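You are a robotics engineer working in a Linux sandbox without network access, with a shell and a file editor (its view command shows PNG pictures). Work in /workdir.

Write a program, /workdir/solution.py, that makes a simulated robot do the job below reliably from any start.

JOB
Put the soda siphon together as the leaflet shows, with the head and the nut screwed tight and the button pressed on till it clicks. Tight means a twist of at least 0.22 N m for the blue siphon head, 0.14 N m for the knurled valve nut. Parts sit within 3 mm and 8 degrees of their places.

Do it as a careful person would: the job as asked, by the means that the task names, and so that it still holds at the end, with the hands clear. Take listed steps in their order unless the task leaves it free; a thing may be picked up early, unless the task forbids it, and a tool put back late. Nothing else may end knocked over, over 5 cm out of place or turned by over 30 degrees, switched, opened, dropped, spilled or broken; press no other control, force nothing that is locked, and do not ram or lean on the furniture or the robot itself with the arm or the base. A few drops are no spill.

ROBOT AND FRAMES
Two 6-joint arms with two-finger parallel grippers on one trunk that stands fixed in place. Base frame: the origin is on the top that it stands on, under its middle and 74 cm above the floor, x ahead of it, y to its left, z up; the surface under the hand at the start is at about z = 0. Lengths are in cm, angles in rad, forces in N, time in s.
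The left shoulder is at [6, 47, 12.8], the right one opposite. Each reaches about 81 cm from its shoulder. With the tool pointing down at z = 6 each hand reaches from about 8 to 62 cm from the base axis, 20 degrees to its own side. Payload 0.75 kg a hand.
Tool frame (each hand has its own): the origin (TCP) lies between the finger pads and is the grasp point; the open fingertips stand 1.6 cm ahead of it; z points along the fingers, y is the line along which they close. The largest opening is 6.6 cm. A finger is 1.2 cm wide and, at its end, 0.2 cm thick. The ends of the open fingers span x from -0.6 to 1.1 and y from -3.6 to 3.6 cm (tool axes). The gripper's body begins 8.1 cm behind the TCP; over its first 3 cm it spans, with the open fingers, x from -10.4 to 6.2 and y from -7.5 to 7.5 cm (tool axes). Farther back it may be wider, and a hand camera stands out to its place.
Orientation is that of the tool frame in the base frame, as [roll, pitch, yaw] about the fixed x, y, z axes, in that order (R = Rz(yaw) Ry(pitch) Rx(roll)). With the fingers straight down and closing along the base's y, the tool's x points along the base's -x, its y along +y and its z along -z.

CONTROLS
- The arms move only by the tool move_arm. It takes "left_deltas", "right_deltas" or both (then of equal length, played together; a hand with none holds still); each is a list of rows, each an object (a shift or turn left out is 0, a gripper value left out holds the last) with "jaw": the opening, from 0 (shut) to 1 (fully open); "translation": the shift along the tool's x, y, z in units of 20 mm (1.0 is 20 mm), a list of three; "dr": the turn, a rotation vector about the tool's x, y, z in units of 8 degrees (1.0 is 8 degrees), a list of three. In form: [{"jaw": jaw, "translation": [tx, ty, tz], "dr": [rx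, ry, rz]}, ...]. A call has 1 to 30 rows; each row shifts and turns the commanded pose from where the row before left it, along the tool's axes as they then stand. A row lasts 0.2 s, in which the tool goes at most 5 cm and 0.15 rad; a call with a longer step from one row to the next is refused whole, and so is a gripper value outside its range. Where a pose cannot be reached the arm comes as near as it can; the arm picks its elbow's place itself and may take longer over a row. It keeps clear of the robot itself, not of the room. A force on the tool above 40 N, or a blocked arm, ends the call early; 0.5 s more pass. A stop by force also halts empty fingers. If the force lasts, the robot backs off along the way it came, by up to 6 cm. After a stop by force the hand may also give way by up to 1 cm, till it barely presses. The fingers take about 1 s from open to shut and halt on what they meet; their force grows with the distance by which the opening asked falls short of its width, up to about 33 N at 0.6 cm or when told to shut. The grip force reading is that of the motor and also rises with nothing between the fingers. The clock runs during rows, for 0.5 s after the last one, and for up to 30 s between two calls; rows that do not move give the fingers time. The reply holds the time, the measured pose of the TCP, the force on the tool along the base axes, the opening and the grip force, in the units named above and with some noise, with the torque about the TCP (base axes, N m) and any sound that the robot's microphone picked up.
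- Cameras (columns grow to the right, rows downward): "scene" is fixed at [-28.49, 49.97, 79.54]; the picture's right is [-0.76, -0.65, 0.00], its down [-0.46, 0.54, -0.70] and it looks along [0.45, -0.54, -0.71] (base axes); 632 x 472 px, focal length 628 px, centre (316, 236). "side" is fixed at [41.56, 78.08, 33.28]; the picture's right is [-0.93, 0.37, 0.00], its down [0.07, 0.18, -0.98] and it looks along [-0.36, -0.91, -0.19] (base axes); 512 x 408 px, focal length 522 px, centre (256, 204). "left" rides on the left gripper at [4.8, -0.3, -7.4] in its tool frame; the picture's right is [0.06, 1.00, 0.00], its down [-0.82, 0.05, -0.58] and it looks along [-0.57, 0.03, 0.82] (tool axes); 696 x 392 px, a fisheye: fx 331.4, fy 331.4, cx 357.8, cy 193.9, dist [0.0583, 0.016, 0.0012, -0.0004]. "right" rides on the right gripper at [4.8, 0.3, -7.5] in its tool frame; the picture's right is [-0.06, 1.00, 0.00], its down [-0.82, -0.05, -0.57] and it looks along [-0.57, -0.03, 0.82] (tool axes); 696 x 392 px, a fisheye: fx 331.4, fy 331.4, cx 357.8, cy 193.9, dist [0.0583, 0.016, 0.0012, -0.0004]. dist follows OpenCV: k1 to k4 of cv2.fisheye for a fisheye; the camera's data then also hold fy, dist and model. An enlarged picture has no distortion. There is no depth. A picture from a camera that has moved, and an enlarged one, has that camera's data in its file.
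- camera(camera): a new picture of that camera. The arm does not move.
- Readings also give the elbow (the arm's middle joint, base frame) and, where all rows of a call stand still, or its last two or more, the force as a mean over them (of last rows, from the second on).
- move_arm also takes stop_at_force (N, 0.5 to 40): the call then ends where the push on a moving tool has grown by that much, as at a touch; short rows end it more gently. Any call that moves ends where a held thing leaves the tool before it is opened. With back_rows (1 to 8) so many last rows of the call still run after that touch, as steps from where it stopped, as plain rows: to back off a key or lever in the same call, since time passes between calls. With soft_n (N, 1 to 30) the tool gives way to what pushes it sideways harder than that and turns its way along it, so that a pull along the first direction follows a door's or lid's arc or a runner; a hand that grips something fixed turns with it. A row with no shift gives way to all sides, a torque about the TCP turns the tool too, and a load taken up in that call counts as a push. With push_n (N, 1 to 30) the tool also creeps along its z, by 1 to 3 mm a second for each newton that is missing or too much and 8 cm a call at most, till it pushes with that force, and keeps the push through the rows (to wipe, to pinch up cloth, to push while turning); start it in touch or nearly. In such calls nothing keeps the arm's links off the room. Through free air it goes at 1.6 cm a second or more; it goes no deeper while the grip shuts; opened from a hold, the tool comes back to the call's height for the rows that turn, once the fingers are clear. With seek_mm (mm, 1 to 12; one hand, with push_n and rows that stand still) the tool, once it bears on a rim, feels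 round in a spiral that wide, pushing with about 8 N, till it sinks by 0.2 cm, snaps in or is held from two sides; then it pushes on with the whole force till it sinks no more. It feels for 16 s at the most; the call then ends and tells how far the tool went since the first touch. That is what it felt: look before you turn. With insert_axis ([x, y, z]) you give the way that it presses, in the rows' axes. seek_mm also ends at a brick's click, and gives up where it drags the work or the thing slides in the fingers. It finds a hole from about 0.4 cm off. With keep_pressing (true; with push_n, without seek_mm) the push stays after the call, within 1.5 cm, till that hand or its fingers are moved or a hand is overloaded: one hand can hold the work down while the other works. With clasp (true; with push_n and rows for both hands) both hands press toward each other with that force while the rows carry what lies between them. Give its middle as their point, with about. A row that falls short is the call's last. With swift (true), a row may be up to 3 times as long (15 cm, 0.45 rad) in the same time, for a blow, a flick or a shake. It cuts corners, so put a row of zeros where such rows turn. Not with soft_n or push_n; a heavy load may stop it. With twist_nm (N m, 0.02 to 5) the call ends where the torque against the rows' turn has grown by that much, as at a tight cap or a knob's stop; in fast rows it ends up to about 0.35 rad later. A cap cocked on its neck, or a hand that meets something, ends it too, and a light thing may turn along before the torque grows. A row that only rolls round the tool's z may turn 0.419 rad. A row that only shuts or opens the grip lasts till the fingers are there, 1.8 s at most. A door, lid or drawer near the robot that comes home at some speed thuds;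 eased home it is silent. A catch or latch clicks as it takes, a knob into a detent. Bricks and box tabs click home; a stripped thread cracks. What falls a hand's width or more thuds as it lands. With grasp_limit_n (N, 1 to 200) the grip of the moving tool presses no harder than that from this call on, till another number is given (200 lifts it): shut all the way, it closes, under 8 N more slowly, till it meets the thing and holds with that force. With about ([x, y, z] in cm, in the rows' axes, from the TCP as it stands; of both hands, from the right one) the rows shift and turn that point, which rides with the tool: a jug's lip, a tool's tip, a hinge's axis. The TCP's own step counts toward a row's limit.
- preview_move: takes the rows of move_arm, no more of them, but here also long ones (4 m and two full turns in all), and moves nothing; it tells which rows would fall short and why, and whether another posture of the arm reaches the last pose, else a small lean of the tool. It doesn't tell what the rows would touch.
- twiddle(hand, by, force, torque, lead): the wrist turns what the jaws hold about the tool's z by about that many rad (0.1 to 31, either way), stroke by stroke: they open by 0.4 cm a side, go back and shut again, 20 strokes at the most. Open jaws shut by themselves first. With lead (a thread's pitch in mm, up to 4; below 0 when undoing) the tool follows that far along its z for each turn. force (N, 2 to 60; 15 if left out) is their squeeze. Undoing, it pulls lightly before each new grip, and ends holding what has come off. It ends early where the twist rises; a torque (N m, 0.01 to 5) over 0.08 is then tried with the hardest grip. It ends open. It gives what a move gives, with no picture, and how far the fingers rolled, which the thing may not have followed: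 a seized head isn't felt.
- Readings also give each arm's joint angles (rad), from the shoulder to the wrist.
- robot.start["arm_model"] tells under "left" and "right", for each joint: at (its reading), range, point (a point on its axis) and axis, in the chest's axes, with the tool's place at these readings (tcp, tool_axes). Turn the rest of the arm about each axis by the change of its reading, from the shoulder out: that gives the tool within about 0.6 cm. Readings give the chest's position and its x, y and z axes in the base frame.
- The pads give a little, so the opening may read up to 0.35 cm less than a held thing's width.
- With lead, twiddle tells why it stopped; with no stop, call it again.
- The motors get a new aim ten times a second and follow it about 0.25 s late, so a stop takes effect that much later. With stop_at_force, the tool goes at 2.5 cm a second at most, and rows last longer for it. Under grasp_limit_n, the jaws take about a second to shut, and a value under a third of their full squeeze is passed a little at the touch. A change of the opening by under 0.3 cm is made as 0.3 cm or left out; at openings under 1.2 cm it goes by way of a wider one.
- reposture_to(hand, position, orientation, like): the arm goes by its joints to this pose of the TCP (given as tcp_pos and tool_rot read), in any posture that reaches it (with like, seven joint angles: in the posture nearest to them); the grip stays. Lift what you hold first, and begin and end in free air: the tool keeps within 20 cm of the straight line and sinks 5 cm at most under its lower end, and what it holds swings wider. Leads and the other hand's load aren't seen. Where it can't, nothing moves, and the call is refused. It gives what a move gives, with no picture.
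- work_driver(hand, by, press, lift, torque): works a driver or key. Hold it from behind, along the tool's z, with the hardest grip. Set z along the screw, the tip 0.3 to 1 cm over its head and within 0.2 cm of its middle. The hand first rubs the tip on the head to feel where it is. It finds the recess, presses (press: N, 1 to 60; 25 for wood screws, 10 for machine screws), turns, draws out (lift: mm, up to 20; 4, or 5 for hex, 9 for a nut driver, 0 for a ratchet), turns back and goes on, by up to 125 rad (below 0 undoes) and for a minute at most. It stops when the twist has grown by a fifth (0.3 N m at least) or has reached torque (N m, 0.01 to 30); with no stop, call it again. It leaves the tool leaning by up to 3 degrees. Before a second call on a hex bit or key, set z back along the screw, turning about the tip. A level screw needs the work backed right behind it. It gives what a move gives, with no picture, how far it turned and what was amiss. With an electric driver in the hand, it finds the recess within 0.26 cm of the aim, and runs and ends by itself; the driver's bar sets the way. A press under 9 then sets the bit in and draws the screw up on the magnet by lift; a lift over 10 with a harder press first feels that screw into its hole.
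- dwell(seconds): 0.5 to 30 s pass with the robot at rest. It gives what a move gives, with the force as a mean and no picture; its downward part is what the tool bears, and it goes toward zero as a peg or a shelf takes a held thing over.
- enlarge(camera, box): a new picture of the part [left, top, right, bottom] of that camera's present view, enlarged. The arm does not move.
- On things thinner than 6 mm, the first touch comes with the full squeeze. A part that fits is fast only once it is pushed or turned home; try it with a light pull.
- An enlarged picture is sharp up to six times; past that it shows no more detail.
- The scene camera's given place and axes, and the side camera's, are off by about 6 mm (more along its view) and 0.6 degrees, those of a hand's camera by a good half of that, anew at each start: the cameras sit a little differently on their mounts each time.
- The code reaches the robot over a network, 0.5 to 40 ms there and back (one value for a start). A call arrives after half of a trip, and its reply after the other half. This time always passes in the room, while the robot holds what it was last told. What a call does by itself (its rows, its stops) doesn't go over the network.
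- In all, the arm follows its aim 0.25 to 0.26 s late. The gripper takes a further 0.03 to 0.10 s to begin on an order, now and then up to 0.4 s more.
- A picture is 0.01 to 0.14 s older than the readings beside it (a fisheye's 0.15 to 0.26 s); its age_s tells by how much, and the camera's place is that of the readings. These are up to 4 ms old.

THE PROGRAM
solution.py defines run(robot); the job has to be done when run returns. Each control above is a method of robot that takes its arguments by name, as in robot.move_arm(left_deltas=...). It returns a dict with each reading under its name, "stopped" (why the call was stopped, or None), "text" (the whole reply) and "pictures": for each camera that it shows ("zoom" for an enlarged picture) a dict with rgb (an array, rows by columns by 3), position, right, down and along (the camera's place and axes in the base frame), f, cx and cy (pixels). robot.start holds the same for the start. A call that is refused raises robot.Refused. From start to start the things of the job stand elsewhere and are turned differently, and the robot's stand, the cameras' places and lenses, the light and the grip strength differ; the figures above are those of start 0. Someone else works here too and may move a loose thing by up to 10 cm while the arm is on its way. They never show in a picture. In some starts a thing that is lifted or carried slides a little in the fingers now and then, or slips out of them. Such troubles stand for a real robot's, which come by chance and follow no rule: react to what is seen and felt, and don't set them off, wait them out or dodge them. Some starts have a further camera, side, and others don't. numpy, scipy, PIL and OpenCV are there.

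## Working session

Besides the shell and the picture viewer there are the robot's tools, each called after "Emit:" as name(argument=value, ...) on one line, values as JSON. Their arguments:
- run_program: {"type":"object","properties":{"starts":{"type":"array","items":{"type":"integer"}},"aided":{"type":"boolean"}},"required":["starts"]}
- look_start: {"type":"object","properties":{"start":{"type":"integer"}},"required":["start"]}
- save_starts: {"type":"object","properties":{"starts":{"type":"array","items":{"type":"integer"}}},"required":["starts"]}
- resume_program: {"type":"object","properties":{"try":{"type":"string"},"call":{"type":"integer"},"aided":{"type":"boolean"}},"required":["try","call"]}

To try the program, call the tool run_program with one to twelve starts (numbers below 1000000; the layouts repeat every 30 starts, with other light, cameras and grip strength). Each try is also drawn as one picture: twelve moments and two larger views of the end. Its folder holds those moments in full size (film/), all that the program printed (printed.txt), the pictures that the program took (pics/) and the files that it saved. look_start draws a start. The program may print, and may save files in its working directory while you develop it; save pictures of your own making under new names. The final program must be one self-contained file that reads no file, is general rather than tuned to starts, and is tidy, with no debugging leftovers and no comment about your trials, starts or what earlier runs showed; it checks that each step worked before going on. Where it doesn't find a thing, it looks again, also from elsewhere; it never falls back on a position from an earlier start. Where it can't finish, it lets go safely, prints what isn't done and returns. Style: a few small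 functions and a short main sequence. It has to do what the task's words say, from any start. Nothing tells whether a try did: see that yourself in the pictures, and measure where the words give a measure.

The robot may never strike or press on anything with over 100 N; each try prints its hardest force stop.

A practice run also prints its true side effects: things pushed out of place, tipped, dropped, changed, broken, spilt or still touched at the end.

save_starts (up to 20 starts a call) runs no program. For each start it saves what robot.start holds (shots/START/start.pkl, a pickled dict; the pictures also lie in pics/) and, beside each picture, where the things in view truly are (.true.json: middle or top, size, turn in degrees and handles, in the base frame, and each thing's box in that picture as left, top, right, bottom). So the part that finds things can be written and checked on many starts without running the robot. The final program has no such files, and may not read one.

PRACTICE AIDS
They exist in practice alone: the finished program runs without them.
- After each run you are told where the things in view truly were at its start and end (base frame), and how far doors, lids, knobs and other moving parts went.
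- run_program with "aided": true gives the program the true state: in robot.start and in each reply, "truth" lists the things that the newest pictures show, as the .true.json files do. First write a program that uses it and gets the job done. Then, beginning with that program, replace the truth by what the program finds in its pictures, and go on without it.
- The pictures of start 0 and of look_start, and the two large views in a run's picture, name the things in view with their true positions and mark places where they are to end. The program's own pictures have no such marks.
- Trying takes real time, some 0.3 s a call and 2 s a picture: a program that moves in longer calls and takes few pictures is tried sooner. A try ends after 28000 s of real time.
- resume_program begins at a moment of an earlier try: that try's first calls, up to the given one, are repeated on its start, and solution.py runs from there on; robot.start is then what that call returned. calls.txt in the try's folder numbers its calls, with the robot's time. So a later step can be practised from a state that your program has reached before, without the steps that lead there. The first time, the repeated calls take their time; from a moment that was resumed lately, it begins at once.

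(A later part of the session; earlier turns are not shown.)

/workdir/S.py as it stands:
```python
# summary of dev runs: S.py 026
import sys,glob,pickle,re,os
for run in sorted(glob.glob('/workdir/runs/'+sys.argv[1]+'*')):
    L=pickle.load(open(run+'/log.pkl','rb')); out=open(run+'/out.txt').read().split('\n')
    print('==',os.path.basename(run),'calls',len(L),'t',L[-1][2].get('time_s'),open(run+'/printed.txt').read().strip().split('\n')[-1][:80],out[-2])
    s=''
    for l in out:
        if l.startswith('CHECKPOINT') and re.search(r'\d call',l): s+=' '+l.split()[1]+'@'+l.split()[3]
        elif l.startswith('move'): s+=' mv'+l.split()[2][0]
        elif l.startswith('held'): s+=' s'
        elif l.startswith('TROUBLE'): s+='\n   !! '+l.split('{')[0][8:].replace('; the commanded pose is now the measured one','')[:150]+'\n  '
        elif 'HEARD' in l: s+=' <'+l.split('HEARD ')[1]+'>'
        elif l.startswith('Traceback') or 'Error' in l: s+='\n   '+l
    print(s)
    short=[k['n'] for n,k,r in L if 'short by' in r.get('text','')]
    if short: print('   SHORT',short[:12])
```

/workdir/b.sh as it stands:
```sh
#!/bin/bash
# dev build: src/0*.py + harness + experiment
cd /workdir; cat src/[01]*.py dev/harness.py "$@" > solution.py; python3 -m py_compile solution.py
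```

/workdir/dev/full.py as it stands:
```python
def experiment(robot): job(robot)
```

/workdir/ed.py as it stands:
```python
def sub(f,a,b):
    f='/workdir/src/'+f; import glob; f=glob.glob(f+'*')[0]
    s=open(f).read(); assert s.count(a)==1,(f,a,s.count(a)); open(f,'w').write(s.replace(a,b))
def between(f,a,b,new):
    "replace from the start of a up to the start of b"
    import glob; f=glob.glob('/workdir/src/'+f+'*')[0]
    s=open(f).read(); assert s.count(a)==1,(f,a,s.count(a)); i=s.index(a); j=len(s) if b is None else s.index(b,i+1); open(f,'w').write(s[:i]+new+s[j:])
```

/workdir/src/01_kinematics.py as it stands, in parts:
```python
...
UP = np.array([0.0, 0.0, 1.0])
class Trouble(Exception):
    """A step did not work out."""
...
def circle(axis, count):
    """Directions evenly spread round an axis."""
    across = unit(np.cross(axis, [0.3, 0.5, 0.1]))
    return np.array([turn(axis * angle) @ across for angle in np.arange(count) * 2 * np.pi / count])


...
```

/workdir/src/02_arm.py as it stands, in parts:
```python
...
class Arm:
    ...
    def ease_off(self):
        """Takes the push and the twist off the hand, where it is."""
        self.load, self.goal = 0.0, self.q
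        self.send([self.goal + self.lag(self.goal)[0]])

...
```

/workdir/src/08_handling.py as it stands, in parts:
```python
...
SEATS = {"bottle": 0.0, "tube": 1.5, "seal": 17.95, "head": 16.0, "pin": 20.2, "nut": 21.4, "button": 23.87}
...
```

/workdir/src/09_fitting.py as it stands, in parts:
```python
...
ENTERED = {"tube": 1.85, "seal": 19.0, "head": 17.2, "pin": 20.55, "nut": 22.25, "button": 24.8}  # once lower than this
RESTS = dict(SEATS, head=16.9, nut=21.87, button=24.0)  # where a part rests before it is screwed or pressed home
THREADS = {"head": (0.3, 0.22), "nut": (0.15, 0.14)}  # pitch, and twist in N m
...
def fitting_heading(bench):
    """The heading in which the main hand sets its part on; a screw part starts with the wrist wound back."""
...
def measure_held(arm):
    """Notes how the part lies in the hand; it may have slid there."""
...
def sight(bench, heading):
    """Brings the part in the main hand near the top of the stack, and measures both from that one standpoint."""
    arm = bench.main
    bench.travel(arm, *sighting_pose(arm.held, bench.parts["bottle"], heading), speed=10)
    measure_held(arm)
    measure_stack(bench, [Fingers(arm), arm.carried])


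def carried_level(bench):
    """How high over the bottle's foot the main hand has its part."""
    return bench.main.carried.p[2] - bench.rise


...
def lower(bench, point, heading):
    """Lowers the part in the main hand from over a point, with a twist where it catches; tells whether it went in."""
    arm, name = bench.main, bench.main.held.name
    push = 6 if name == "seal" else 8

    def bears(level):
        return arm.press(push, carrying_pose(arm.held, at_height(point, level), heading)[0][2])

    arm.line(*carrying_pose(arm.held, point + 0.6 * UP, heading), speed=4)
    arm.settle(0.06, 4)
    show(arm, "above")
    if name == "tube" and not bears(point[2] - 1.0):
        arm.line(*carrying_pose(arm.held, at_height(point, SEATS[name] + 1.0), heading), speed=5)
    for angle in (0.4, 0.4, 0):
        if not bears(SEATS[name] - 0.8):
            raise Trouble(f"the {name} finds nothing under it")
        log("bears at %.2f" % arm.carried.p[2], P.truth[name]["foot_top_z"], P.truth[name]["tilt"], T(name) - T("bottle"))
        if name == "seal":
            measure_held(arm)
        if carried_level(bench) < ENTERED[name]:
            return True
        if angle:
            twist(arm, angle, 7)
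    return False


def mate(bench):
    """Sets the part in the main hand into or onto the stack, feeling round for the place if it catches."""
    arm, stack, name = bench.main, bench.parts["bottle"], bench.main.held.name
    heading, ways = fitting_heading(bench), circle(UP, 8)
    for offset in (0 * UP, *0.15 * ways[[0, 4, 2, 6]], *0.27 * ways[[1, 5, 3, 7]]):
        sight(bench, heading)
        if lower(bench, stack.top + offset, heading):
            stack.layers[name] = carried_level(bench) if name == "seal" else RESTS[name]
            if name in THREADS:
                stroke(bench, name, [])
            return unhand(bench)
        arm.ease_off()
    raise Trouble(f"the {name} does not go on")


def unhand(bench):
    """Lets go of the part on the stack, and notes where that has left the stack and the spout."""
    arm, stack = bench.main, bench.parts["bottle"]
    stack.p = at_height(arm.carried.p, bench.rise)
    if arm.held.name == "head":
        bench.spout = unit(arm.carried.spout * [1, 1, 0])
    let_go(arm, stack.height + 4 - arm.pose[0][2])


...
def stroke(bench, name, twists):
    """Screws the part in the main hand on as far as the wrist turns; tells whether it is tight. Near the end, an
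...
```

```bash
cd /workdir && for r in runs/025_* runs/026_* runs/028_* runs/029_*; do echo == $r; awk '/CHECKPOINT seal_held/{f=1} /CHECKPOINT head0/{f=0} f' $r/out.txt | grep -E "^bears|^tamp|^held|TROUBLE" | cut -c1-170; done
```

```text
== runs/025_start64
held seal 163 [-0.2   0.06  1.96] [ 0.01 -0.   -1.  ] was [0.03 0.   1.8 ] [ 0. -0. -1.] 0.65 terr [ 0.13  0.12 -0.33] tilt 1
bears at 18.68 [19.0, 19.9] 0 [-0.1  0.1 10.7]
tamp seal miss 0.54 [18.5, 19.5] 1 [-0.1  0.  10.2]
tamp seal miss -0.11 [17.9, 18.8] 0 [-0.1  0.1  9.6]
== runs/025_start65
held seal 159 [-0.09  0.12  1.87] [ 0.03  0.   -1.  ] was [-0.03  0.    1.65] [ 0. -0. -1.] 0.71 terr [ 0.16  0.14 -0.28] tilt 0
bears at 18.15 [18.3, 19.9] 10 [ 0.   0.  10.3]
tamp seal miss 0.08 [18.0, 19.0] 0 [-0.2 -0.1  9.7]
== runs/025_start66
held seal 138 [-0.07  0.15  1.88] [ 0.02  0.   -1.  ] was [ 0.04 -0.    1.67] [-0.  0. -1.] 0.72 terr [-0.15  0.   -0.18] tilt 0
bears at 18.39 [18.7, 19.8] 3 [-0.1  0.  10.5]
tamp seal miss -0.05 [17.9, 18.9] 1 [-0.1  0.1  9.6]
== runs/025_start67
held seal 162 [-0.05  0.03  1.98] [ 0.02  0.   -1.  ] was [ 0.08 -0.    1.78] [-0.  0. -1.] 0.63 terr [ 0.44 -0.31 -0.4 ] tilt 0
TROUBLE 168 the left arm was stopped: stopped in row 2 (left hand): the held thing left the tool; the commanded pose is now the measured one {'bottle': ([6.1, 16.9, 8.8],
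TROUBLE 195 the left arm was stopped: stopped in row 4 (left hand): the held thing left the tool; the commanded pose is now the measured one {'bottle': ([6.1, 16.9, 8.8],
held seal 224 [ 0.15 -0.09  1.77] [ 0.01  0.   -1.  ] was [ 0.11 -0.    1.81] [-0.  0. -1.] 0.06 terr [-19.31  -2.71  22.16] tilt 0
bears at 17.72 [0.0, 0.9] 0 [20.7  0.2 -8.3]
tamp seal miss -0.58 [0.0, 0.9] 0 [20.7  0.1 -8.3]
tamp seal miss -0.58 [0.0, 0.9] 0 [20.7  0.1 -8.3]
tamp seal miss -0.58 [0.0, 0.9] 0 [20.7  0.1 -8.3]
TROUBLE 256 the seal is not home {'bottle': ([6.1, 16.9, 8.8], 0), 'tube': ([6.1, 16.8, 10.3], 0), 'seal': ([26.8, 17.0, 0.5], 0), 'pin': ([21.0, 25.8, 6.4], 0), 'head': 
tamp seal miss -0.67 [0.0, 0.9] 0 [20.7  0.1 -8.3]
tamp seal miss -0.67 [0.0, 0.9] 0 [20.7  0.1 -8.3]
tamp seal miss -0.67 [0.0, 0.9] 0 [20.7  0.1 -8.3]
TROUBLE 267 the seal is not home {'bottle': ([6.1, 16.9, 8.8], 0), 'tube': ([6.1, 16.8, 10.3], 0), 'seal': ([26.8, 17.0, 0.5], 0), 'pin': ([21.0, 25.8, 6.4], 0), 'head': 
tamp seal miss -0.68 [0.0, 0.9] 0 [20.7  0.1 -8.3]
tamp seal miss -0.68 [0.0, 0.9] 0 [20.7  0.1 -8.3]
tamp seal miss -0.68 [0.0, 0.9] 0 [20.7  0.1 -8.3]
TROUBLE 281 the seal is not home {'bottle': ([6.1, 16.9, 8.8], 0), 'tube': ([6.1, 16.8, 10.3], 0), 'seal': ([26.8, 17.0, 0.5], 0), 'pin': ([21.0, 25.8, 6.4], 0), 'head': 
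tamp seal miss -0.73 [0.0, 0.9] 0 [20.7  0.1 -8.3]
tamp seal miss -0.73 [0.0, 0.9] 0 [20.7  0.1 -8.3]
tamp seal miss -0.73 [0.0, 0.9] 0 [20.7  0.1 -8.3]
TROUBLE 295 the seal is not home {'bottle': ([6.1, 16.9, 8.8], 0), 'tube': ([6.1, 16.8, 10.3], 0), 'seal': ([26.8, 17.0, 0.5], 0), 'pin': ([21.0, 25.8, 6.4], 0), 'head': 
== runs/025_start68
held seal 137 [-0.11 -0.05  1.91] [ 0.03  0.   -1.  ] was [-0.02  0.    1.82] [ 0. -0. -1.] 0.68 terr [ 0.4   0.3  -0.32] tilt 1
TROUBLE 147 the left arm was stopped: stopped in row 2 (left hand): the held thing left the tool; the commanded pose is now the measured one {'bottle': ([7.5, 17.5, 8.8],
TROUBLE 174 the left arm was stopped: stopped in row 3 (left hand): the held thing left the tool; the commanded pose is now the measured one {'bottle': ([7.5, 17.5, 8.8],
held seal 197 [-0.05 -0.05  1.89] [ 0.03  0.   -1.  ] was [0.01 0.   1.84] [-0. -0. -1.] 0.77 terr [ 0.41  0.32 -0.28] tilt 1
bears at 18.04 [18.7, 19.6] 1 [ 0.   0.  10.3]
tamp seal miss 0.39 [18.4, 19.4] 1 [-0.1  0.  10.1]
tamp seal miss -0.13 [17.9, 18.8] 1 [0.  0.2 9.6]
== runs/025_start69
== runs/026_start70
== runs/026_start71
held seal 155 [ 0.06 -0.09  1.87] [ 0.04  0.   -1.  ] was [0.13 0.   1.85] [-0. -0. -1.] 0.36 0.38 terr [-0.05 -0.25 -0.23] tilt 0
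bears at 18.95 [19.0, 20.1] 2 [ 0.   0.  10.8]
tamp seal miss -0.10 [17.9, 18.9] 0 [0.  0.2 9.6]
== runs/026_start72
== runs/026_start73
held seal 144 [-0.77  0.06  3.32] [ 0.14  0.   -0.99] was [0.09 0.   1.78] [-0.01 -0.   -1.  ] 0.34 0.5 terr [-0.    0.99 -1.61] tilt 0
bears at 18.29 [19.8, 21.1] 8 [-0.3 -0.5 11.7]
tamp seal miss -0.54 [0.0, 0.9] 0 [-1.7  8.2 -8.3]
tamp seal miss -0.54 [0.0, 0.9] 0 [-1.7  8.2 -8.3]
tamp seal miss -0.54 [0.0, 0.9] 0 [-1.7  8.2 -8.3]
TROUBLE 174 the seal is not home {'bottle': ([27.5, -22.8, 8.8], 0), 'tube': ([27.5, -22.8, 10.3], 0), 'seal': ([25.8, -14.6, 0.5], 0), 'pin': ([14.0, -20.8, 6.4], 0), 'h
TROUBLE 182 the seal is no longer where it was {'bottle': ([27.5, -22.8, 8.8], 0), 'tube': ([27.5, -22.8, 10.3], 0), 'seal': ([25.8, -14.6, 0.5], 0), 'pin': ([14.0, -20.8
held seal 222 [-0.85  0.08  3.32] [ 0.15  0.01 -0.99] was [0.05 0.   1.83] [ 0. -0. -1.] 0.36 0.5 terr [ 0.02  1.06 -1.63] tilt 0
bears at 17.51 [19.0, 20.5] 8 [-0.3 -0.5 10.9]
tamp seal miss -0.63 [-74.6, -70.7] 90 [-23.2 -61.3 -81.4]
tamp seal miss -0.63 [-74.6, -70.7] 90 [-23.2 -61.3 -81.4]
tamp seal miss -0.63 [-74.6, -70.7] 90 [-23.2 -61.3 -81.4]
TROUBLE 255 the seal is not home {'bottle': ([27.5, -22.8, 8.8], 0), 'tube': ([27.5, -22.8, 10.3], 0), 'seal': ([4.3, -84.1, -72.6], 90), 'pin': ([14.0, -20.8, 6.4], 0), 
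TROUBLE 331 neither arm has room to move the seal {'bottle': ([27.5, -22.8, 8.8], 0), 'tube': ([27.5, -22.8, 10.3], 0), 'seal': ([4.3, -84.1, -72.6], 90), 'pin': ([14.0, 
TROUBLE 335 neither arm has room to move the seal {'bottle': ([27.5, -22.8, 8.8], 0), 'tube': ([27.5, -22.8, 10.3], 0), 'seal': ([4.3, -84.1, -72.6], 90), 'pin': ([14.0, 
TROUBLE 339 neither arm has room to move the seal {'bottle': ([27.5, -22.8, 8.8], 0), 'tube': ([27.5, -22.8, 10.3], 0), 'seal': ([4.3, -84.1, -72.6], 90), 'pin': ([14.0, 
TROUBLE 343 neither arm has room to move the seal {'bottle': ([27.5, -22.8, 8.8], 0), 'tube': ([27.5, -22.8, 10.3], 0), 'seal': ([4.3, -84.1, -72.6], 90), 'pin': ([14.0, 
TROUBLE 347 neither arm has room to move the seal {'bottle': ([27.5, -22.8, 8.8], 0), 'tube': ([27.5, -22.8, 10.3], 0), 'seal': ([4.3, -84.1, -72.6], 90), 'pin': ([14.0, 
== runs/026_start74
== runs/026_start86
== runs/028_start75
held seal 168 [-0.18 -0.05  1.74] [ 0.02  0.   -1.  ] was [0.03 0.   1.78] [-0. -0. -1.] 0.64 0.66 terr [-0.05  0.03 -0.32] tilt 1
bears at 18.35 [18.6, 19.6] 1 [-0.1 -0.1 10.3]
tamp seal miss -0.24 [17.9, 18.8] 0 [-0.1  0.2  9.6]
== runs/028_start76
held seal 142 [0.28 0.06 1.59] [-0.11 -0.01 -0.99] was [0.02 0.   1.71] [ 0.01 -0.   -1.  ] 0.64 0.67 terr [-0.26  0.05  0.24] tilt 0
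bears at 19.43 [19.1, 20.0] 0 [ 0.1 -0.4 10.8]
bears at 19.45 [19.1, 20.0] 0 [-0.1 -0.3 10.8]
bears at 19.45 [19.1, 20.0] 0 [-0.2 -0.1 10.8]
held seal 154 [0.38 0.07 1.56] [-0.22 -0.01 -0.97] was [0.28 0.06 1.59] [-0.11 -0.01 -0.99] 0.64 0.65 terr [-0.28  0.12  0.3 ] tilt 1
bears at 19.50 [19.0, 20.3] 6 [ 0.  -0.4 10.9]
bears at 19.46 [19.1, 20.1] 3 [-0.3 -0.3 10.8]
bears at 19.44 [19.1, 20.0] 1 [-0.5 -0.1 10.8]
held seal 167 [0.42 0.04 1.49] [-0.31 -0.01 -0.95] was [0.38 0.07 1.56] [-0.22 -0.01 -0.97] 0.57 0.58 terr [-0.31  0.2   0.27] tilt 0
bears at 19.52 [19.0, 20.3] 5 [ 0.3 -0.5 10.9]
bears at 19.46 [19.1, 20.1] 1 [ 0.  -0.4 10.8]
bears at 19.47 [19.1, 20.0] 1 [-0.2 -0.4 10.8]
held seal 182 [0.47 0.1  1.42] [-0.38 -0.01 -0.92] was [0.42 0.04 1.49] [-0.31 -0.01 -0.95] 0.59 0.59 terr [-0.33  0.3   0.3 ] tilt 1
== runs/028_start77
held seal 143 [0.04 0.03 1.64] [ 0.02 -0.01 -1.  ] was [-0.03 -0.    1.76] [-0.  0. -1.] 0.78 0.78 terr [ 0.2  -0.26  0.04] tilt 1
bears at 18.72 [18.6, 19.6] 1 [ 0.  -0.1 10.3]
tamp seal miss 0.32 [18.2, 19.1] 0 [0.1 0.  9.9]
tamp seal miss 0.01 [17.9, 18.8] 0 [0.  0.1 9.6]
== runs/028_start79
held seal 165 [0.15 0.14 1.69] [ 0.03 -0.   -1.  ] was [0.06 0.   1.8 ] [-0. -0. -1.] 0.63 0.64 terr [ 0.29  0.11 -0.02] tilt 0
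bears at 18.64 [18.6, 19.6] 1 [ 0.   0.  10.3]
tamp seal miss -0.03 [17.9, 18.8] 0 [0.  0.1 9.6]
== runs/028_start80
held seal 143 [-0.18  0.13  1.68] [ 0.03  0.   -1.  ] was [-0.   -0.    1.72] [-0.  0. -1.] 0.67 0.69 terr [ 0.65 -0.26 -0.12] tilt 0
bears at 18.13 [18.2, 19.6] 9 [ 0.   0.  10.1]
tamp seal miss -0.04 [17.9, 18.9] 1 [0.  0.  9.6]
== runs/028_start82
held seal 168 [-0.12  0.13  1.77] [ 0.03 -0.   -1.  ] was [-0.11  0.    1.93] [ 0.01 -0.   -1.  ] 0.75 0.75 terr [-0.5   0.04 -0.05] tilt 0
bears at 17.83 [18.7, 20.7] 18 [ 0.7 -0.2 10.9]
tamp seal miss -0.77 [18.7, 20.7] 18 [ 0.7 -0.2 10.9]
tamp seal miss -0.77 [18.7, 20.7] 18 [ 0.7 -0.2 10.9]
tamp seal miss -0.77 [18.7, 20.7] 18 [ 0.7 -0.2 10.9]
TROUBLE 203 the seal is not home {'bottle': ([17.8, -19.7, 8.8], 0), 'tube': ([17.9, -19.7, 10.3], 0), 'seal': ([18.5, -19.9, 19.7], 18), 'pin': ([4.0, -20.8, 6.4], 0), '
held seal 250 [-0.2   0.1   1.91] [ 0.02  0.   -1.  ] was [-0.02 -0.    1.87] [-0.  0. -1.] 0.81 0.82 terr [-0.47  0.05 -0.18] tilt 180
bears at 18.53 [18.7, 19.7] 179 [ 0.1  0.1 10.4]
tamp seal miss -0.04 [17.9, 18.8] 180 [ 0.  -0.1  9.5]
== runs/029_start76
held seal 37 [0.07 0.07 1.96] [ 0.  0. -1.] was [ 0.12 -0.    1.93] [ 0.  0. -1.] 0.59 0.65 terr [-0.28 -0.05  0.  ] tilt 1
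bears at 18.74 [18.5, 19.6] 3 [ 0.  -0.1 10.3]
held seal 48 [0.34 0.04 1.7 ] [-0.13 -0.   -0.99] was [0.07 0.07 1.96] [ 0.  0. -1.] 0.54 0.69 terr [-0.31  0.17  0.35] tilt 3
bears at 18.87 [18.4, 19.5] 2 [-0.1 -0.1 10.1]
held seal 51 [0.35 0.02 1.69] [-0.13 -0.01 -0.99] was [0.34 0.04 1.7 ] [-0.13 -0.   -0.99] 0.66 0.66 terr [-0.21  0.14  0.42] tilt 2
bears at 18.77 [18.3, 19.4] 2 [-0.2  0.  10. ]
held seal 54 [ 0.32 -0.    1.64] [-0.12 -0.01 -0.99] was [0.35 0.02 1.69] [-0.13 -0.01 -0.99] 0.68 0.68 terr [-0.07  0.05  0.46] tilt 2
held seal 59 [0.46 0.04 1.7 ] [-0.27  0.   -0.96] was [ 0.32 -0.    1.64] [-0.12 -0.01 -0.99] 0.37 0.68 terr [-0.29  0.19  0.33] tilt 5
TROUBLE 77 the bottle has been moved {'bottle': ([2.2, 19.6, 8.8], 0), 'tube': ([3.9, 19.6, 23.7], 11), 'seal': ([5.4, 19.2, 32.1], 2), 'pin': ([16.0, 20.8, 6.4], 0), 'he
TROUBLE 79 the left arm was stopped: stopped in row 9 (left hand): the held thing left the tool; the commanded pose is now the measured one {'bottle': ([2.2, 19.7, 8.8], 
TROUBLE 93 neither arm has room to move the seal {'bottle': ([2.2, 19.7, 8.8], 0), 'tube': ([1.1, 10.4, 1.0], 87), 'seal': ([6.6, 3.9, 1.5], 81), 'pin': ([16.0, 20.8, 6.4
TROUBLE 169 neither arm has room to move the seal {'bottle': ([2.2, 19.7, 8.8], 0), 'tube': ([1.1, 10.4, 1.0], 87), 'seal': ([6.6, 3.9, 1.5], 81), 'pin': ([16.0, 20.8, 6.
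TROUBLE 245 neither arm has room to move the seal {'bottle': ([2.2, 19.7, 8.8], 0), 'tube': ([1.1, 10.4, 1.0], 87), 'seal': ([6.6, 3.9, 1.5], 81), 'pin': ([16.0, 20.8, 6.
TROUBLE 255 neither arm has room to move the seal {'bottle': ([2.2, 19.7, 8.8], 0), 'tube': ([1.1, 10.4, 1.0], 87), 'seal': ([6.6, 3.9, 1.5], 81), 'pin': ([16.0, 20.8, 6.
TROUBLE 331 neither arm has room to move the seal {'bottle': ([2.2, 19.7, 8.8], 0), 'tube': ([1.1, 10.4, 1.0], 87), 'seal': ([6.6, 3.9, 1.5], 81), 'pin': ([16.0, 20.8, 6.
TROUBLE 347 neither arm has room to move the seal {'bottle': ([2.2, 19.7, 8.8], 0), 'tube': ([1.1, 10.4, 1.0], 87), 'seal': ([6.6, 3.9, 1.5], 81), 'pin': ([16.0, 20.8, 6.
```

```bash
cd /workdir && python3 - <<'E'
from ed import *
sub('09','''        if name == "seal":
            measure_held(arm)
        if carried_level''','''        if carried_level''')
sub('09','RESTS = dict(SEATS, head=16.9,','RESTS = dict(SEATS, seal=18.5, head=16.9,')
between('09','def mate(bench):','def unhand(bench):','''def mate(bench):
    """Sets the part in the main hand into or onto the stack, and tries a little to the side if it catches. The seal
    is not lifted again: it clings to the tube and would pull that out."""
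    arm, stack, name = bench.main, bench.parts["bottle"], bench.main.held.name
    heading, ways = fitting_heading(bench), circle(UP, 8)
    for offset in (0 * UP, *0.15 * ways[[0, 4, 2, 6]], *0.27 * ways[[1, 5, 3, 7]]):
        sight(bench, heading)
        point = stack.top + offset
        if name == "seal":
            stack.layers[name] = RESTS[name]
        if lower(bench, point, heading) or name == "seal":
            stack.layers[name] = carried_level(bench) if name == "seal" else RESTS[name]
            if name in THREADS:
                stroke(bench, name, [])
            return unhand(bench)
        arm.ease_off()
    raise Trouble(f"the {name} does not go on")


''')
E
./b.sh dev/common.py dev/full.py
```

```text
(no output)
```

Emit:
run_program(starts=[81,83,84,85,87,88,89,90,91,92,93,100], aided=true)

```text
start 81: the program ran to its end; ended at 1972 s after 1017 calls; force stops 0; side effects: none; picture: runs/030_start81/film.png
truly, at the start (base frame, cm): steel siphon bottle middle [0.7, 27.3, 8.8], turned 58.0 degrees; dip tube middle [16.0, 32.2, 9.2], turned -90.0 degrees; red neck seal middle [24.8, 2.3, 0.5], turned 12.0 degrees; brass valve pin middle [16.0, 25.8, 6.4], turned -90.0 degrees; blue siphon head middle [15.1, -13.8, 1.6], turned 97.0 degrees; knurled valve nut middle [23.1, 9.0, 0.9], turned 78.0 degrees; red thumb button middle [7.3, -7.4, 0.8], turned -132.0 degrees; leaflet middle [44.8, 17.2, 13.3], turned -89.0 degrees
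truly, at the end (base frame, cm): steel siphon bottle middle [28.1, -24.3, 8.8], turned -110.0 degrees; dip tube middle [16.0, 32.2, 9.2], turned -90.0 degrees; red neck seal middle [24.8, 2.3, 0.5], turned 12.0 degrees; brass valve pin middle [16.0, 25.8, 6.4], turned -90.0 degrees; blue siphon head middle [15.1, -13.8, 1.6], turned 97.0 degrees; knurled valve nut middle [23.1, 9.0, 0.9], turned 78.0 degrees; red thumb button middle [7.3, -7.4, 0.8], turned -132.0 degrees; leaflet middle [44.8, 17.2, 13.3], turned -89.0 degrees
the tube is not to be found
the tube is not to be found
the tube is not to be found
the tube is not to be found
the tube is no longer where it was
the tube is not to be found
the tube is not to be found
the tube is not to be found
Not done: tube, seal, head, pin, nut, button

start 83: the program ran to its end; ended at 894 s after 560 calls; force stops 0; side effects: none; picture: runs/030_start83/film.png
truly, at the start (base frame, cm): steel siphon bottle middle [20.8, -16.0, 8.8], turned -142.0 degrees; dip tube middle [21.0, 32.2, 9.2], turned -90.0 degrees; red neck seal middle [31.8, 20.5, 0.5], turned 54.0 degrees; brass valve pin middle [21.0, 25.8, 6.4], turned -90.0 degrees; blue siphon head middle [2.1, -31.5, 1.6], turned -117.0 degrees; knurled valve nut middle [22.3, 3.0, 0.9], turned -141.0 degrees; red thumb button middle [11.4, -6.1, 0.8], turned 163.0 degrees
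truly, at the end (base frame, cm): steel siphon bottle middle [5.2, 21.3, 8.8], turned 75.0 degrees; dip tube middle [5.2, 21.3, 10.3], turned 132.0 degrees; red neck seal middle [5.2, 21.4, 18.3], turned 70.0 degrees; brass valve pin middle [5.2, 21.3, 22.5], turned -152.0 degrees; blue siphon head middle [6.9, 21.0, 19.3], turned -9.0 degrees; knurled valve nut middle [5.2, 21.3, 22.3], turned -55.0 degrees; red thumb button middle [5.2, 21.3, 24.7], turned 171.0 degrees; leaflet middle [46.8, 12.4, 13.3], turned -89.0 degrees
the bottle is no longer where it was
The siphon is put together.

start 84: the program ran to its end; ended at 819 s after 511 calls; force stops 0; side effects: none; picture: runs/030_start84/film.png
truly, at the start (base frame, cm): steel siphon bottle middle [13.4, 14.6, 8.8], turned 127.0 degrees; dip tube middle [21.0, 32.2, 9.2], turned -90.0 degrees; red neck seal middle [24.5, 15.1, 0.5], turned -39.0 degrees; brass valve pin middle [21.0, 25.8, 6.4], turned -90.0 degrees; blue siphon head middle [10.8, -17.0, 1.6], turned -72.0 degrees; knurled valve nut middle [19.3, -6.0, 0.9], turned -78.0 degrees; red thumb button middle [24.4, 2.0, 0.8], turned 141.0 degrees; leaflet middle [47.3, 14.2, 13.3], turned -93.0 degrees
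truly, at the end (base frame, cm): steel siphon bottle middle [6.8, 21.5, 8.8], turned 17.0 degrees; dip tube middle [6.7, 21.5, 10.3], turned 144.0 degrees; red neck seal middle [6.8, 21.5, 18.3], turned -147.0 degrees; brass valve pin middle [6.8, 21.5, 22.5], turned 141.0 degrees; blue siphon head middle [7.6, 19.9, 19.3], turned -60.0 degrees; knurled valve nut middle [6.8, 21.5, 22.3], turned -25.0 degrees; red thumb button middle [6.8, 21.5, 24.7], turned 143.0 degrees; leaflet middle [47.3, 14.2, 13.3], turned -93.0 degrees
The siphon is put together.

start 85: the program ran to its end; ended at 980 s after 622 calls; force stops 0; side effects: none; picture: runs/030_start85/film.png
truly, at the start (base frame, cm): steel siphon bottle middle [29.3, 31.5, 8.8], turned -5.0 degrees; dip tube middle [21.0, 32.2, 9.2], turned -90.0 degrees; red neck seal middle [5.8, 30.8, 0.5], turned -61.0 degrees; brass valve pin middle [21.0, 25.8, 6.4], turned -90.0 degrees; blue siphon head middle [22.2, 7.0, 1.6], turned -113.0 degrees; knurled valve nut middle [7.7, 8.5, 0.9], turned -4.0 degrees; red thumb button middle [11.1, -2.2, 0.8], turned 62.0 degrees
truly, at the end (base frame, cm): steel siphon bottle middle [1.9, 17.9, 8.8], turned -122.0 degrees; dip tube middle [1.9, 17.9, 10.3], turned -152.0 degrees; red neck seal middle [1.8, 17.9, 18.3], turned 120.0 degrees; brass valve pin middle [1.9, 17.9, 22.5], turned -108.0 degrees; blue siphon head middle [3.6, 18.1, 19.3], turned 7.0 degrees; knurled valve nut middle [1.9, 17.9, 22.3], turned 24.0 degrees; red thumb button middle [1.9, 17.9, 24.7], turned 35.0 degrees
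The siphon is put together.

start 87: the program ran to its end; ended at 1005 s after 606 calls; force stops 0; side effects: none; picture: runs/030_start87/film.png
truly, at the start (base frame, cm): steel siphon bottle middle [31.8, -33.9, 8.8], turned -171.0 degrees; dip tube middle [21.0, 22.2, 9.2], turned -90.0 degrees; red neck seal middle [3.9, 22.5, 0.5], turned 14.0 degrees; brass valve pin middle [21.0, 15.8, 6.4], turned -90.0 degrees; blue siphon head middle [20.1, -7.3, 1.6], turned -175.0 degrees; knurled valve nut middle [7.5, -9.2, 0.9], turned -69.0 degrees; red thumb button middle [19.7, -20.8, 0.8], turned -177.0 degrees; leaflet middle [47.9, -3.7, 13.3], turned -94.0 degrees
truly, at the end (base frame, cm): steel siphon bottle middle [5.6, 14.7, 8.8], turned -174.0 degrees; dip tube middle [5.6, 14.7, 10.3], turned -157.0 degrees; red neck seal middle [5.6, 14.7, 18.3], turned 43.0 degrees; blue siphon head middle [7.3, 14.1, 19.3], turned -17.0 degrees; knurled valve nut middle [5.6, 14.7, 22.3], turned 87.0 degrees; red thumb button middle [5.6, 14.7, 24.7], turned -136.0 degrees; leaflet middle [47.9, -3.7, 13.3], turned -94.0 degrees
The siphon is put together.

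start 88: the program ran to its end; ended at 1031 s after 645 calls; force stops 0; side effects: none; picture: runs/030_start88/film.png
truly, at the start (base frame, cm): steel siphon bottle middle [1.0, -15.4, 8.8], turned 158.0 degrees; dip tube middle [21.0, 32.2, 9.2], turned -90.0 degrees; red neck seal middle [10.5, 12.7, 0.5], turned -107.0 degrees; brass valve pin middle [21.0, 25.8, 6.4], turned -90.0 degrees; blue siphon head middle [27.2, 4.2, 1.6], turned 55.0 degrees; knurled valve nut middle [12.1, -8.4, 0.9], turned 156.0 degrees; red thumb button middle [18.0, -7.0, 0.8], turned 110.0 degrees
truly, at the end (base frame, cm): steel siphon bottle middle [1.7, 22.4, 8.8], turned -49.0 degrees; dip tube middle [1.7, 22.4, 10.3], turned 130.0 degrees; red neck seal middle [1.8, 22.4, 18.3], turned 142.0 degrees; brass valve pin middle [1.7, 22.4, 22.5], turned -139.0 degrees; blue siphon head middle [1.6, 20.7, 19.3], turned -94.0 degrees; knurled valve nut middle [1.7, 22.4, 22.3], turned -135.0 degrees; red thumb button middle [1.7, 22.4, 24.7], turned 117.0 degrees; leaflet middle [48.4, 4.7, 13.3], turned -84.0 degrees
the head is no longer where it was
The siphon is put together.

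start 89: the program ran to its end; ended at 960 s after 594 calls; force stops 0; side effects: none; picture: runs/030_start89/film.png
truly, at the start (base frame, cm): steel siphon bottle middle [10.2, -11.6, 8.8], turned 164.0 degrees; dip tube middle [16.0, 22.2, 9.2], turned -90.0 degrees; red neck seal middle [11.5, -1.7, 0.5], turned -146.0 degrees; brass valve pin middle [16.0, 15.8, 6.4], turned -90.0 degrees; blue siphon head middle [16.1, -29.5, 1.6], turned 175.0 degrees; knurled valve nut middle [-5.1, -24.1, 0.9], turned 78.0 degrees; red thumb button middle [24.0, -13.4, 0.8], turned -89.0 degrees; leaflet middle [40.4, -3.3, 13.3], turned -88.0 degrees
truly, at the end (base frame, cm): steel siphon bottle middle [1.3, 17.3, 8.8], turned 107.0 degrees; dip tube middle [1.3, 17.4, 10.3], turned -141.0 degrees; red neck seal middle [1.3, 17.4, 18.3], turned 141.0 degrees; brass valve pin middle [1.3, 17.3, 22.5], turned 147.0 degrees; blue siphon head middle [2.9, 16.7, 19.3], turned -18.0 degrees; knurled valve nut middle [1.3, 17.3, 22.3], turned 126.0 degrees; red thumb button middle [1.3, 17.3, 24.7], turned -92.0 degrees; leaflet middle [40.4, -3.3, 13.3], turned -88.0 degrees
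the nut is no longer where it was
The siphon is put together.

start 90: the program ran to its end; ended at 1011 s after 615 calls; force stops 0; side effects: none; picture: runs/030_start90/film.png
truly, at the start (base frame, cm): steel siphon bottle middle [12.4, 6.0, 8.8], turned -92.0 degrees; dip tube middle [21.0, 32.2, 9.2], turned -90.0 degrees; red neck seal middle [7.1, 22.2, 0.5], turned -30.0 degrees; brass valve pin middle [21.0, 25.8, 6.4], turned -90.0 degrees; blue siphon head middle [19.4, -5.2, 1.6], turned 176.0 degrees; knurled valve nut middle [5.4, -13.4, 0.9], turned 58.0 degrees; red thumb button middle [19.3, -25.5, 0.8], turned 66.0 degrees; leaflet middle [42.5, 9.4, 13.3], turned -88.0 degrees
truly, at the end (base frame, cm): steel siphon bottle middle [12.2, 15.1, 8.8], turned -152.0 degrees; dip tube middle [12.2, 15.2, 10.3], turned -163.0 degrees; red neck seal middle [12.3, 15.3, 18.3], turned 53.0 degrees; brass valve pin middle [12.2, 15.2, 22.5], turned 139.0 degrees; blue siphon head middle [14.0, 14.8, 19.3], turned -12.0 degrees; knurled valve nut middle [12.2, 15.1, 22.3], turned -165.0 degrees; red thumb button middle [12.2, 15.2, 24.7], turned 96.0 degrees; leaflet middle [42.5, 9.4, 13.3], turned -88.0 degrees
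the nut is no longer where it was
The siphon is put together.

start 91: the program ran to its end; ended at 1006 s after 617 calls; force stops 0; side effects: none; picture: runs/030_start91/film.png
truly, at the start (base frame, cm): steel siphon bottle middle [9.1, 28.7, 8.8], turned 86.0 degrees; dip tube middle [21.0, 32.2, 9.2], turned -90.0 degrees; red neck seal middle [30.4, 10.8, 0.5], turned -162.0 degrees; brass valve pin middle [21.0, 25.8, 6.4], turned -90.0 degrees; blue siphon head middle [4.8, 15.0, 1.6], turned 31.0 degrees; knurled valve nut middle [18.3, -6.8, 0.9], turned -116.0 degrees; red thumb button middle [12.5, -7.3, 0.8], turned -86.0 degrees
truly, at the end (base frame, cm): steel siphon bottle middle [11.9, 16.9, 8.8], turned 7.0 degrees; dip tube middle [11.9, 17.0, 10.3], turned 175.0 degrees; red neck seal middle [12.0, 17.0, 18.3], turned 94.0 degrees; brass valve pin middle [11.9, 16.9, 22.5], turned 145.0 degrees; blue siphon head middle [10.2, 16.6, 19.3], turned -170.0 degrees; knurled valve nut middle [11.9, 16.9, 22.3], turned -50.0 degrees; red thumb button middle [11.9, 16.9, 24.7], turned -150.0 degrees
The siphon is put together.

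start 92: the program ran to its end; ended at 988 s after 608 calls; force stops 0; side effects: none; picture: runs/030_start92/film.png
truly, at the start (base frame, cm): steel siphon bottle middle [13.7, -2.3, 8.8], turned -41.0 degrees; dip tube middle [4.0, -27.2, 9.2], turned 90.0 degrees; red neck seal middle [3.2, -7.7, 0.5], turned -156.0 degrees; brass valve pin middle [4.0, -20.8, 6.4], turned 90.0 degrees; blue siphon head middle [20.0, 10.2, 1.6], turned 9.0 degrees; knurled valve nut middle [19.3, 20.6, 0.9], turned 25.0 degrees; red thumb button middle [26.8, 20.7, 0.8], turned -82.0 degrees
truly, at the end (base frame, cm): steel siphon bottle middle [18.4, -21.4, 8.8], turned -108.0 degrees; dip tube middle [18.4, -21.4, 10.3], turned 23.0 degrees; red neck seal middle [18.3, -21.4, 18.3], turned 173.0 degrees; blue siphon head middle [19.2, -23.0, 19.3], turned -65.0 degrees; knurled valve nut middle [18.4, -21.4, 22.3], turned 97.0 degrees; red thumb button middle [18.5, -21.4, 24.7], turned -67.0 degrees
The siphon is put together.

start 93: the program ran to its end; ended at 1020 s after 636 calls; force stops 0; side effects: none; picture: runs/030_start93/film.png
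truly, at the start (base frame, cm): steel siphon bottle middle [28.8, -1.1, 8.8], turned 11.0 degrees; dip tube middle [21.0, 22.2, 9.2], turned -90.0 degrees; red neck seal middle [15.3, -1.7, 0.5], turned -81.0 degrees; brass valve pin middle [21.0, 15.8, 6.4], turned -90.0 degrees; blue siphon head middle [1.1, -15.7, 1.6], turned -147.0 degrees; knurled valve nut middle [23.5, -37.7, 0.9], turned 35.0 degrees; red thumb button middle [17.2, -32.4, 0.8], turned -147.0 degrees
truly, at the end (base frame, cm): steel siphon bottle middle [5.0, 18.6, 8.8], turned -79.0 degrees; dip tube middle [5.0, 18.7, 10.3], turned -160.0 degrees; red neck seal middle [5.1, 18.7, 18.3], turned -132.0 degrees; brass valve pin middle [5.1, 18.6, 22.5], turned -168.0 degrees; blue siphon head middle [6.7, 18.1, 19.3], turned -18.0 degrees; knurled valve nut middle [5.0, 18.6, 22.3], turned -159.0 degrees; red thumb button middle [5.1, 18.6, 24.7], turned -63.0 degrees; leaflet middle [48.2, -5.9, 13.3], turned -83.0 degrees
The siphon is put together.

start 100: the program ran to its end; ended at 947 s after 588 calls; force stops 0; side effects: none; picture: runs/030_start100/film.png
truly, at the start (base frame, cm): steel siphon bottle middle [10.3, -12.1, 8.8], turned 137.0 degrees; dip tube middle [21.0, 22.2, 9.2], turned -90.0 degrees; red neck seal middle [10.7, 18.5, 0.5], turned 39.0 degrees; brass valve pin middle [21.0, 15.8, 6.4], turned -90.0 degrees; blue siphon head middle [15.9, -30.5, 1.6], turned -61.0 degrees; knurled valve nut middle [24.0, 0.0, 0.9], turned -95.0 degrees; red thumb button middle [28.0, -14.3, 0.8], turned 72.0 degrees
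truly, at the end (base frame, cm): steel siphon bottle middle [25.8, 32.9, 8.8], turned 131.0 degrees; dip tube middle [25.7, 32.9, 10.3], turned -96.0 degrees; red neck seal middle [25.7, 33.0, 18.3], turned 128.0 degrees; brass valve pin middle [25.8, 32.9, 22.5], turned -65.0 degrees; blue siphon head middle [26.9, 34.3, 19.3], turned 51.0 degrees; knurled valve nut middle [25.8, 32.9, 22.3], turned 57.0 degrees; red thumb button middle [25.8, 32.9, 24.7], turned 135.0 degrees; leaflet middle [44.2, 5.2, 13.3], turned -89.0 degrees
The siphon is put together.
```

```bash
cd /workdir && python3 S.py 030 | cut -c1-260
```

```text
== 030_start100 calls 589 t 946.9 The siphon is put together. wall 1193 s cpu 59 s
 bottle0@58 mvl tube0@91 s seal0@136 s head0@186 mvr mvr s pin0@361 s nut0@394 s button0@507 mvr s <snap>
== 030_start81 calls 1018 t 1972.1 Not done: tube, seal, head, pin, nut, button wall 2627 s cpu 738 s
 bottle0@58 mvl mvr tube0@116
   !! 239 the tube is not to be found 
   tube1@239
   !! 364 the tube is not to be found 
   tube2@364
   !! 488 the tube is not to be found 
   tube3@488
   !! 613 the tube is not to be found 
   tube4@613 mvr
   !! 634 the tube is no longer where it was 
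   tube5@634
   !! 760 the tube is not to be found 
   tube6@760
   !! 888 the tube is not to be found 
   tube7@888
   !! 1016 the tube is not to be found 
  
== 030_start83 calls 561 t 894.3 The siphon is put together. wall 1169 s cpu 57 s
 bottle0@58 mvr mvl
   !! 92 the bottle is no longer where it was 
   mvl bottle1@117 tube0@121 s seal0@167 s head0@218 mvr s pin0@368 s nut0@402 s button0@509 s <snap>
== 030_start84 calls 512 t 818.6 The siphon is put together. wall 1056 s cpu 56 s
 bottle0@58 mvl tube0@92 s seal0@140 s head0@189 mvr s pin0@321 s nut0@355 s button0@463 s <snap>
== 030_start85 calls 623 t 980.2 The siphon is put together. wall 1298 s cpu 80 s
 bottle0@58 mvl tube0@90 s seal0@141 mvl s head0@215 mvl mvl s pin0@380 s nut0@414 mvl s s button0@569 s <snap>
== 030_start87 calls 607 t 1004.5 The siphon is put together. wall 1260 s cpu 71 s
 bottle0@58 mvr tube0@90 s seal0@144 mvl s head0@219 mvl s pin0@355 s nut0@389 mvr s button0@529 mvr s <snap>
== 030_start88 calls 646 t 1031.4 The siphon is put together. wall 1294 s cpu 77 s
 bottle0@58 mvr mvl tube0@115 s seal0@165 mvl s head0@239 mvr
   !! 273 the head is no longer where it was 
   head1@273 s pin0@420 s nut0@458 mvr s button0@593 s <snap>
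== 030_start89 calls 595 t 959.5 The siphon is put together. wall 1208 s cpu 75 s
 bottle0@58 mvl tube0@90 s seal0@144 s head0@195 mvr s pin0@334 s nut0@370 mvr
   !! 378 the nut is no longer where it was 
   nut1@378 mvr s button0@521 mvr s <snap>
== 030_start90 calls 616 t 1010.8 The siphon is put together. wall 1269 s cpu 74 s
 bottle0@58 mvl tube0@87 s seal0@141 mvl s head0@214 mvl s pin0@354 s nut0@389 mvl
   !! 425 the nut is no longer where it was 
   nut1@425 s button0@538 mvr s <snap>
== 030_start91 calls 618 t 1006.1 The siphon is put together. wall 1266 s cpu 74 s
 bottle0@58 mvl tube0@86 s seal0@139 s head0@196 mvl mvl s pin0@367 s nut0@405 mvl s button0@544 mvr s <snap>
== 030_start92 calls 609 t 988.2 The siphon is put together. wall 1251 s cpu 71 s
 bottle0@58 mvr tube0@90 s seal0@139 mvr s head0@218 mvr s pin0@354 s nut0@392 mvl s button0@532 mvl s <snap>
== 030_start93 calls 637 t 1019.5 The siphon is put together. wall 1283 s cpu 67 s
 bottle0@58 mvl tube0@90 s seal0@141 s head0@196 mvr mvl s pin0@374 s nut0@411 mvr s button0@558 mvr s <snap>
```

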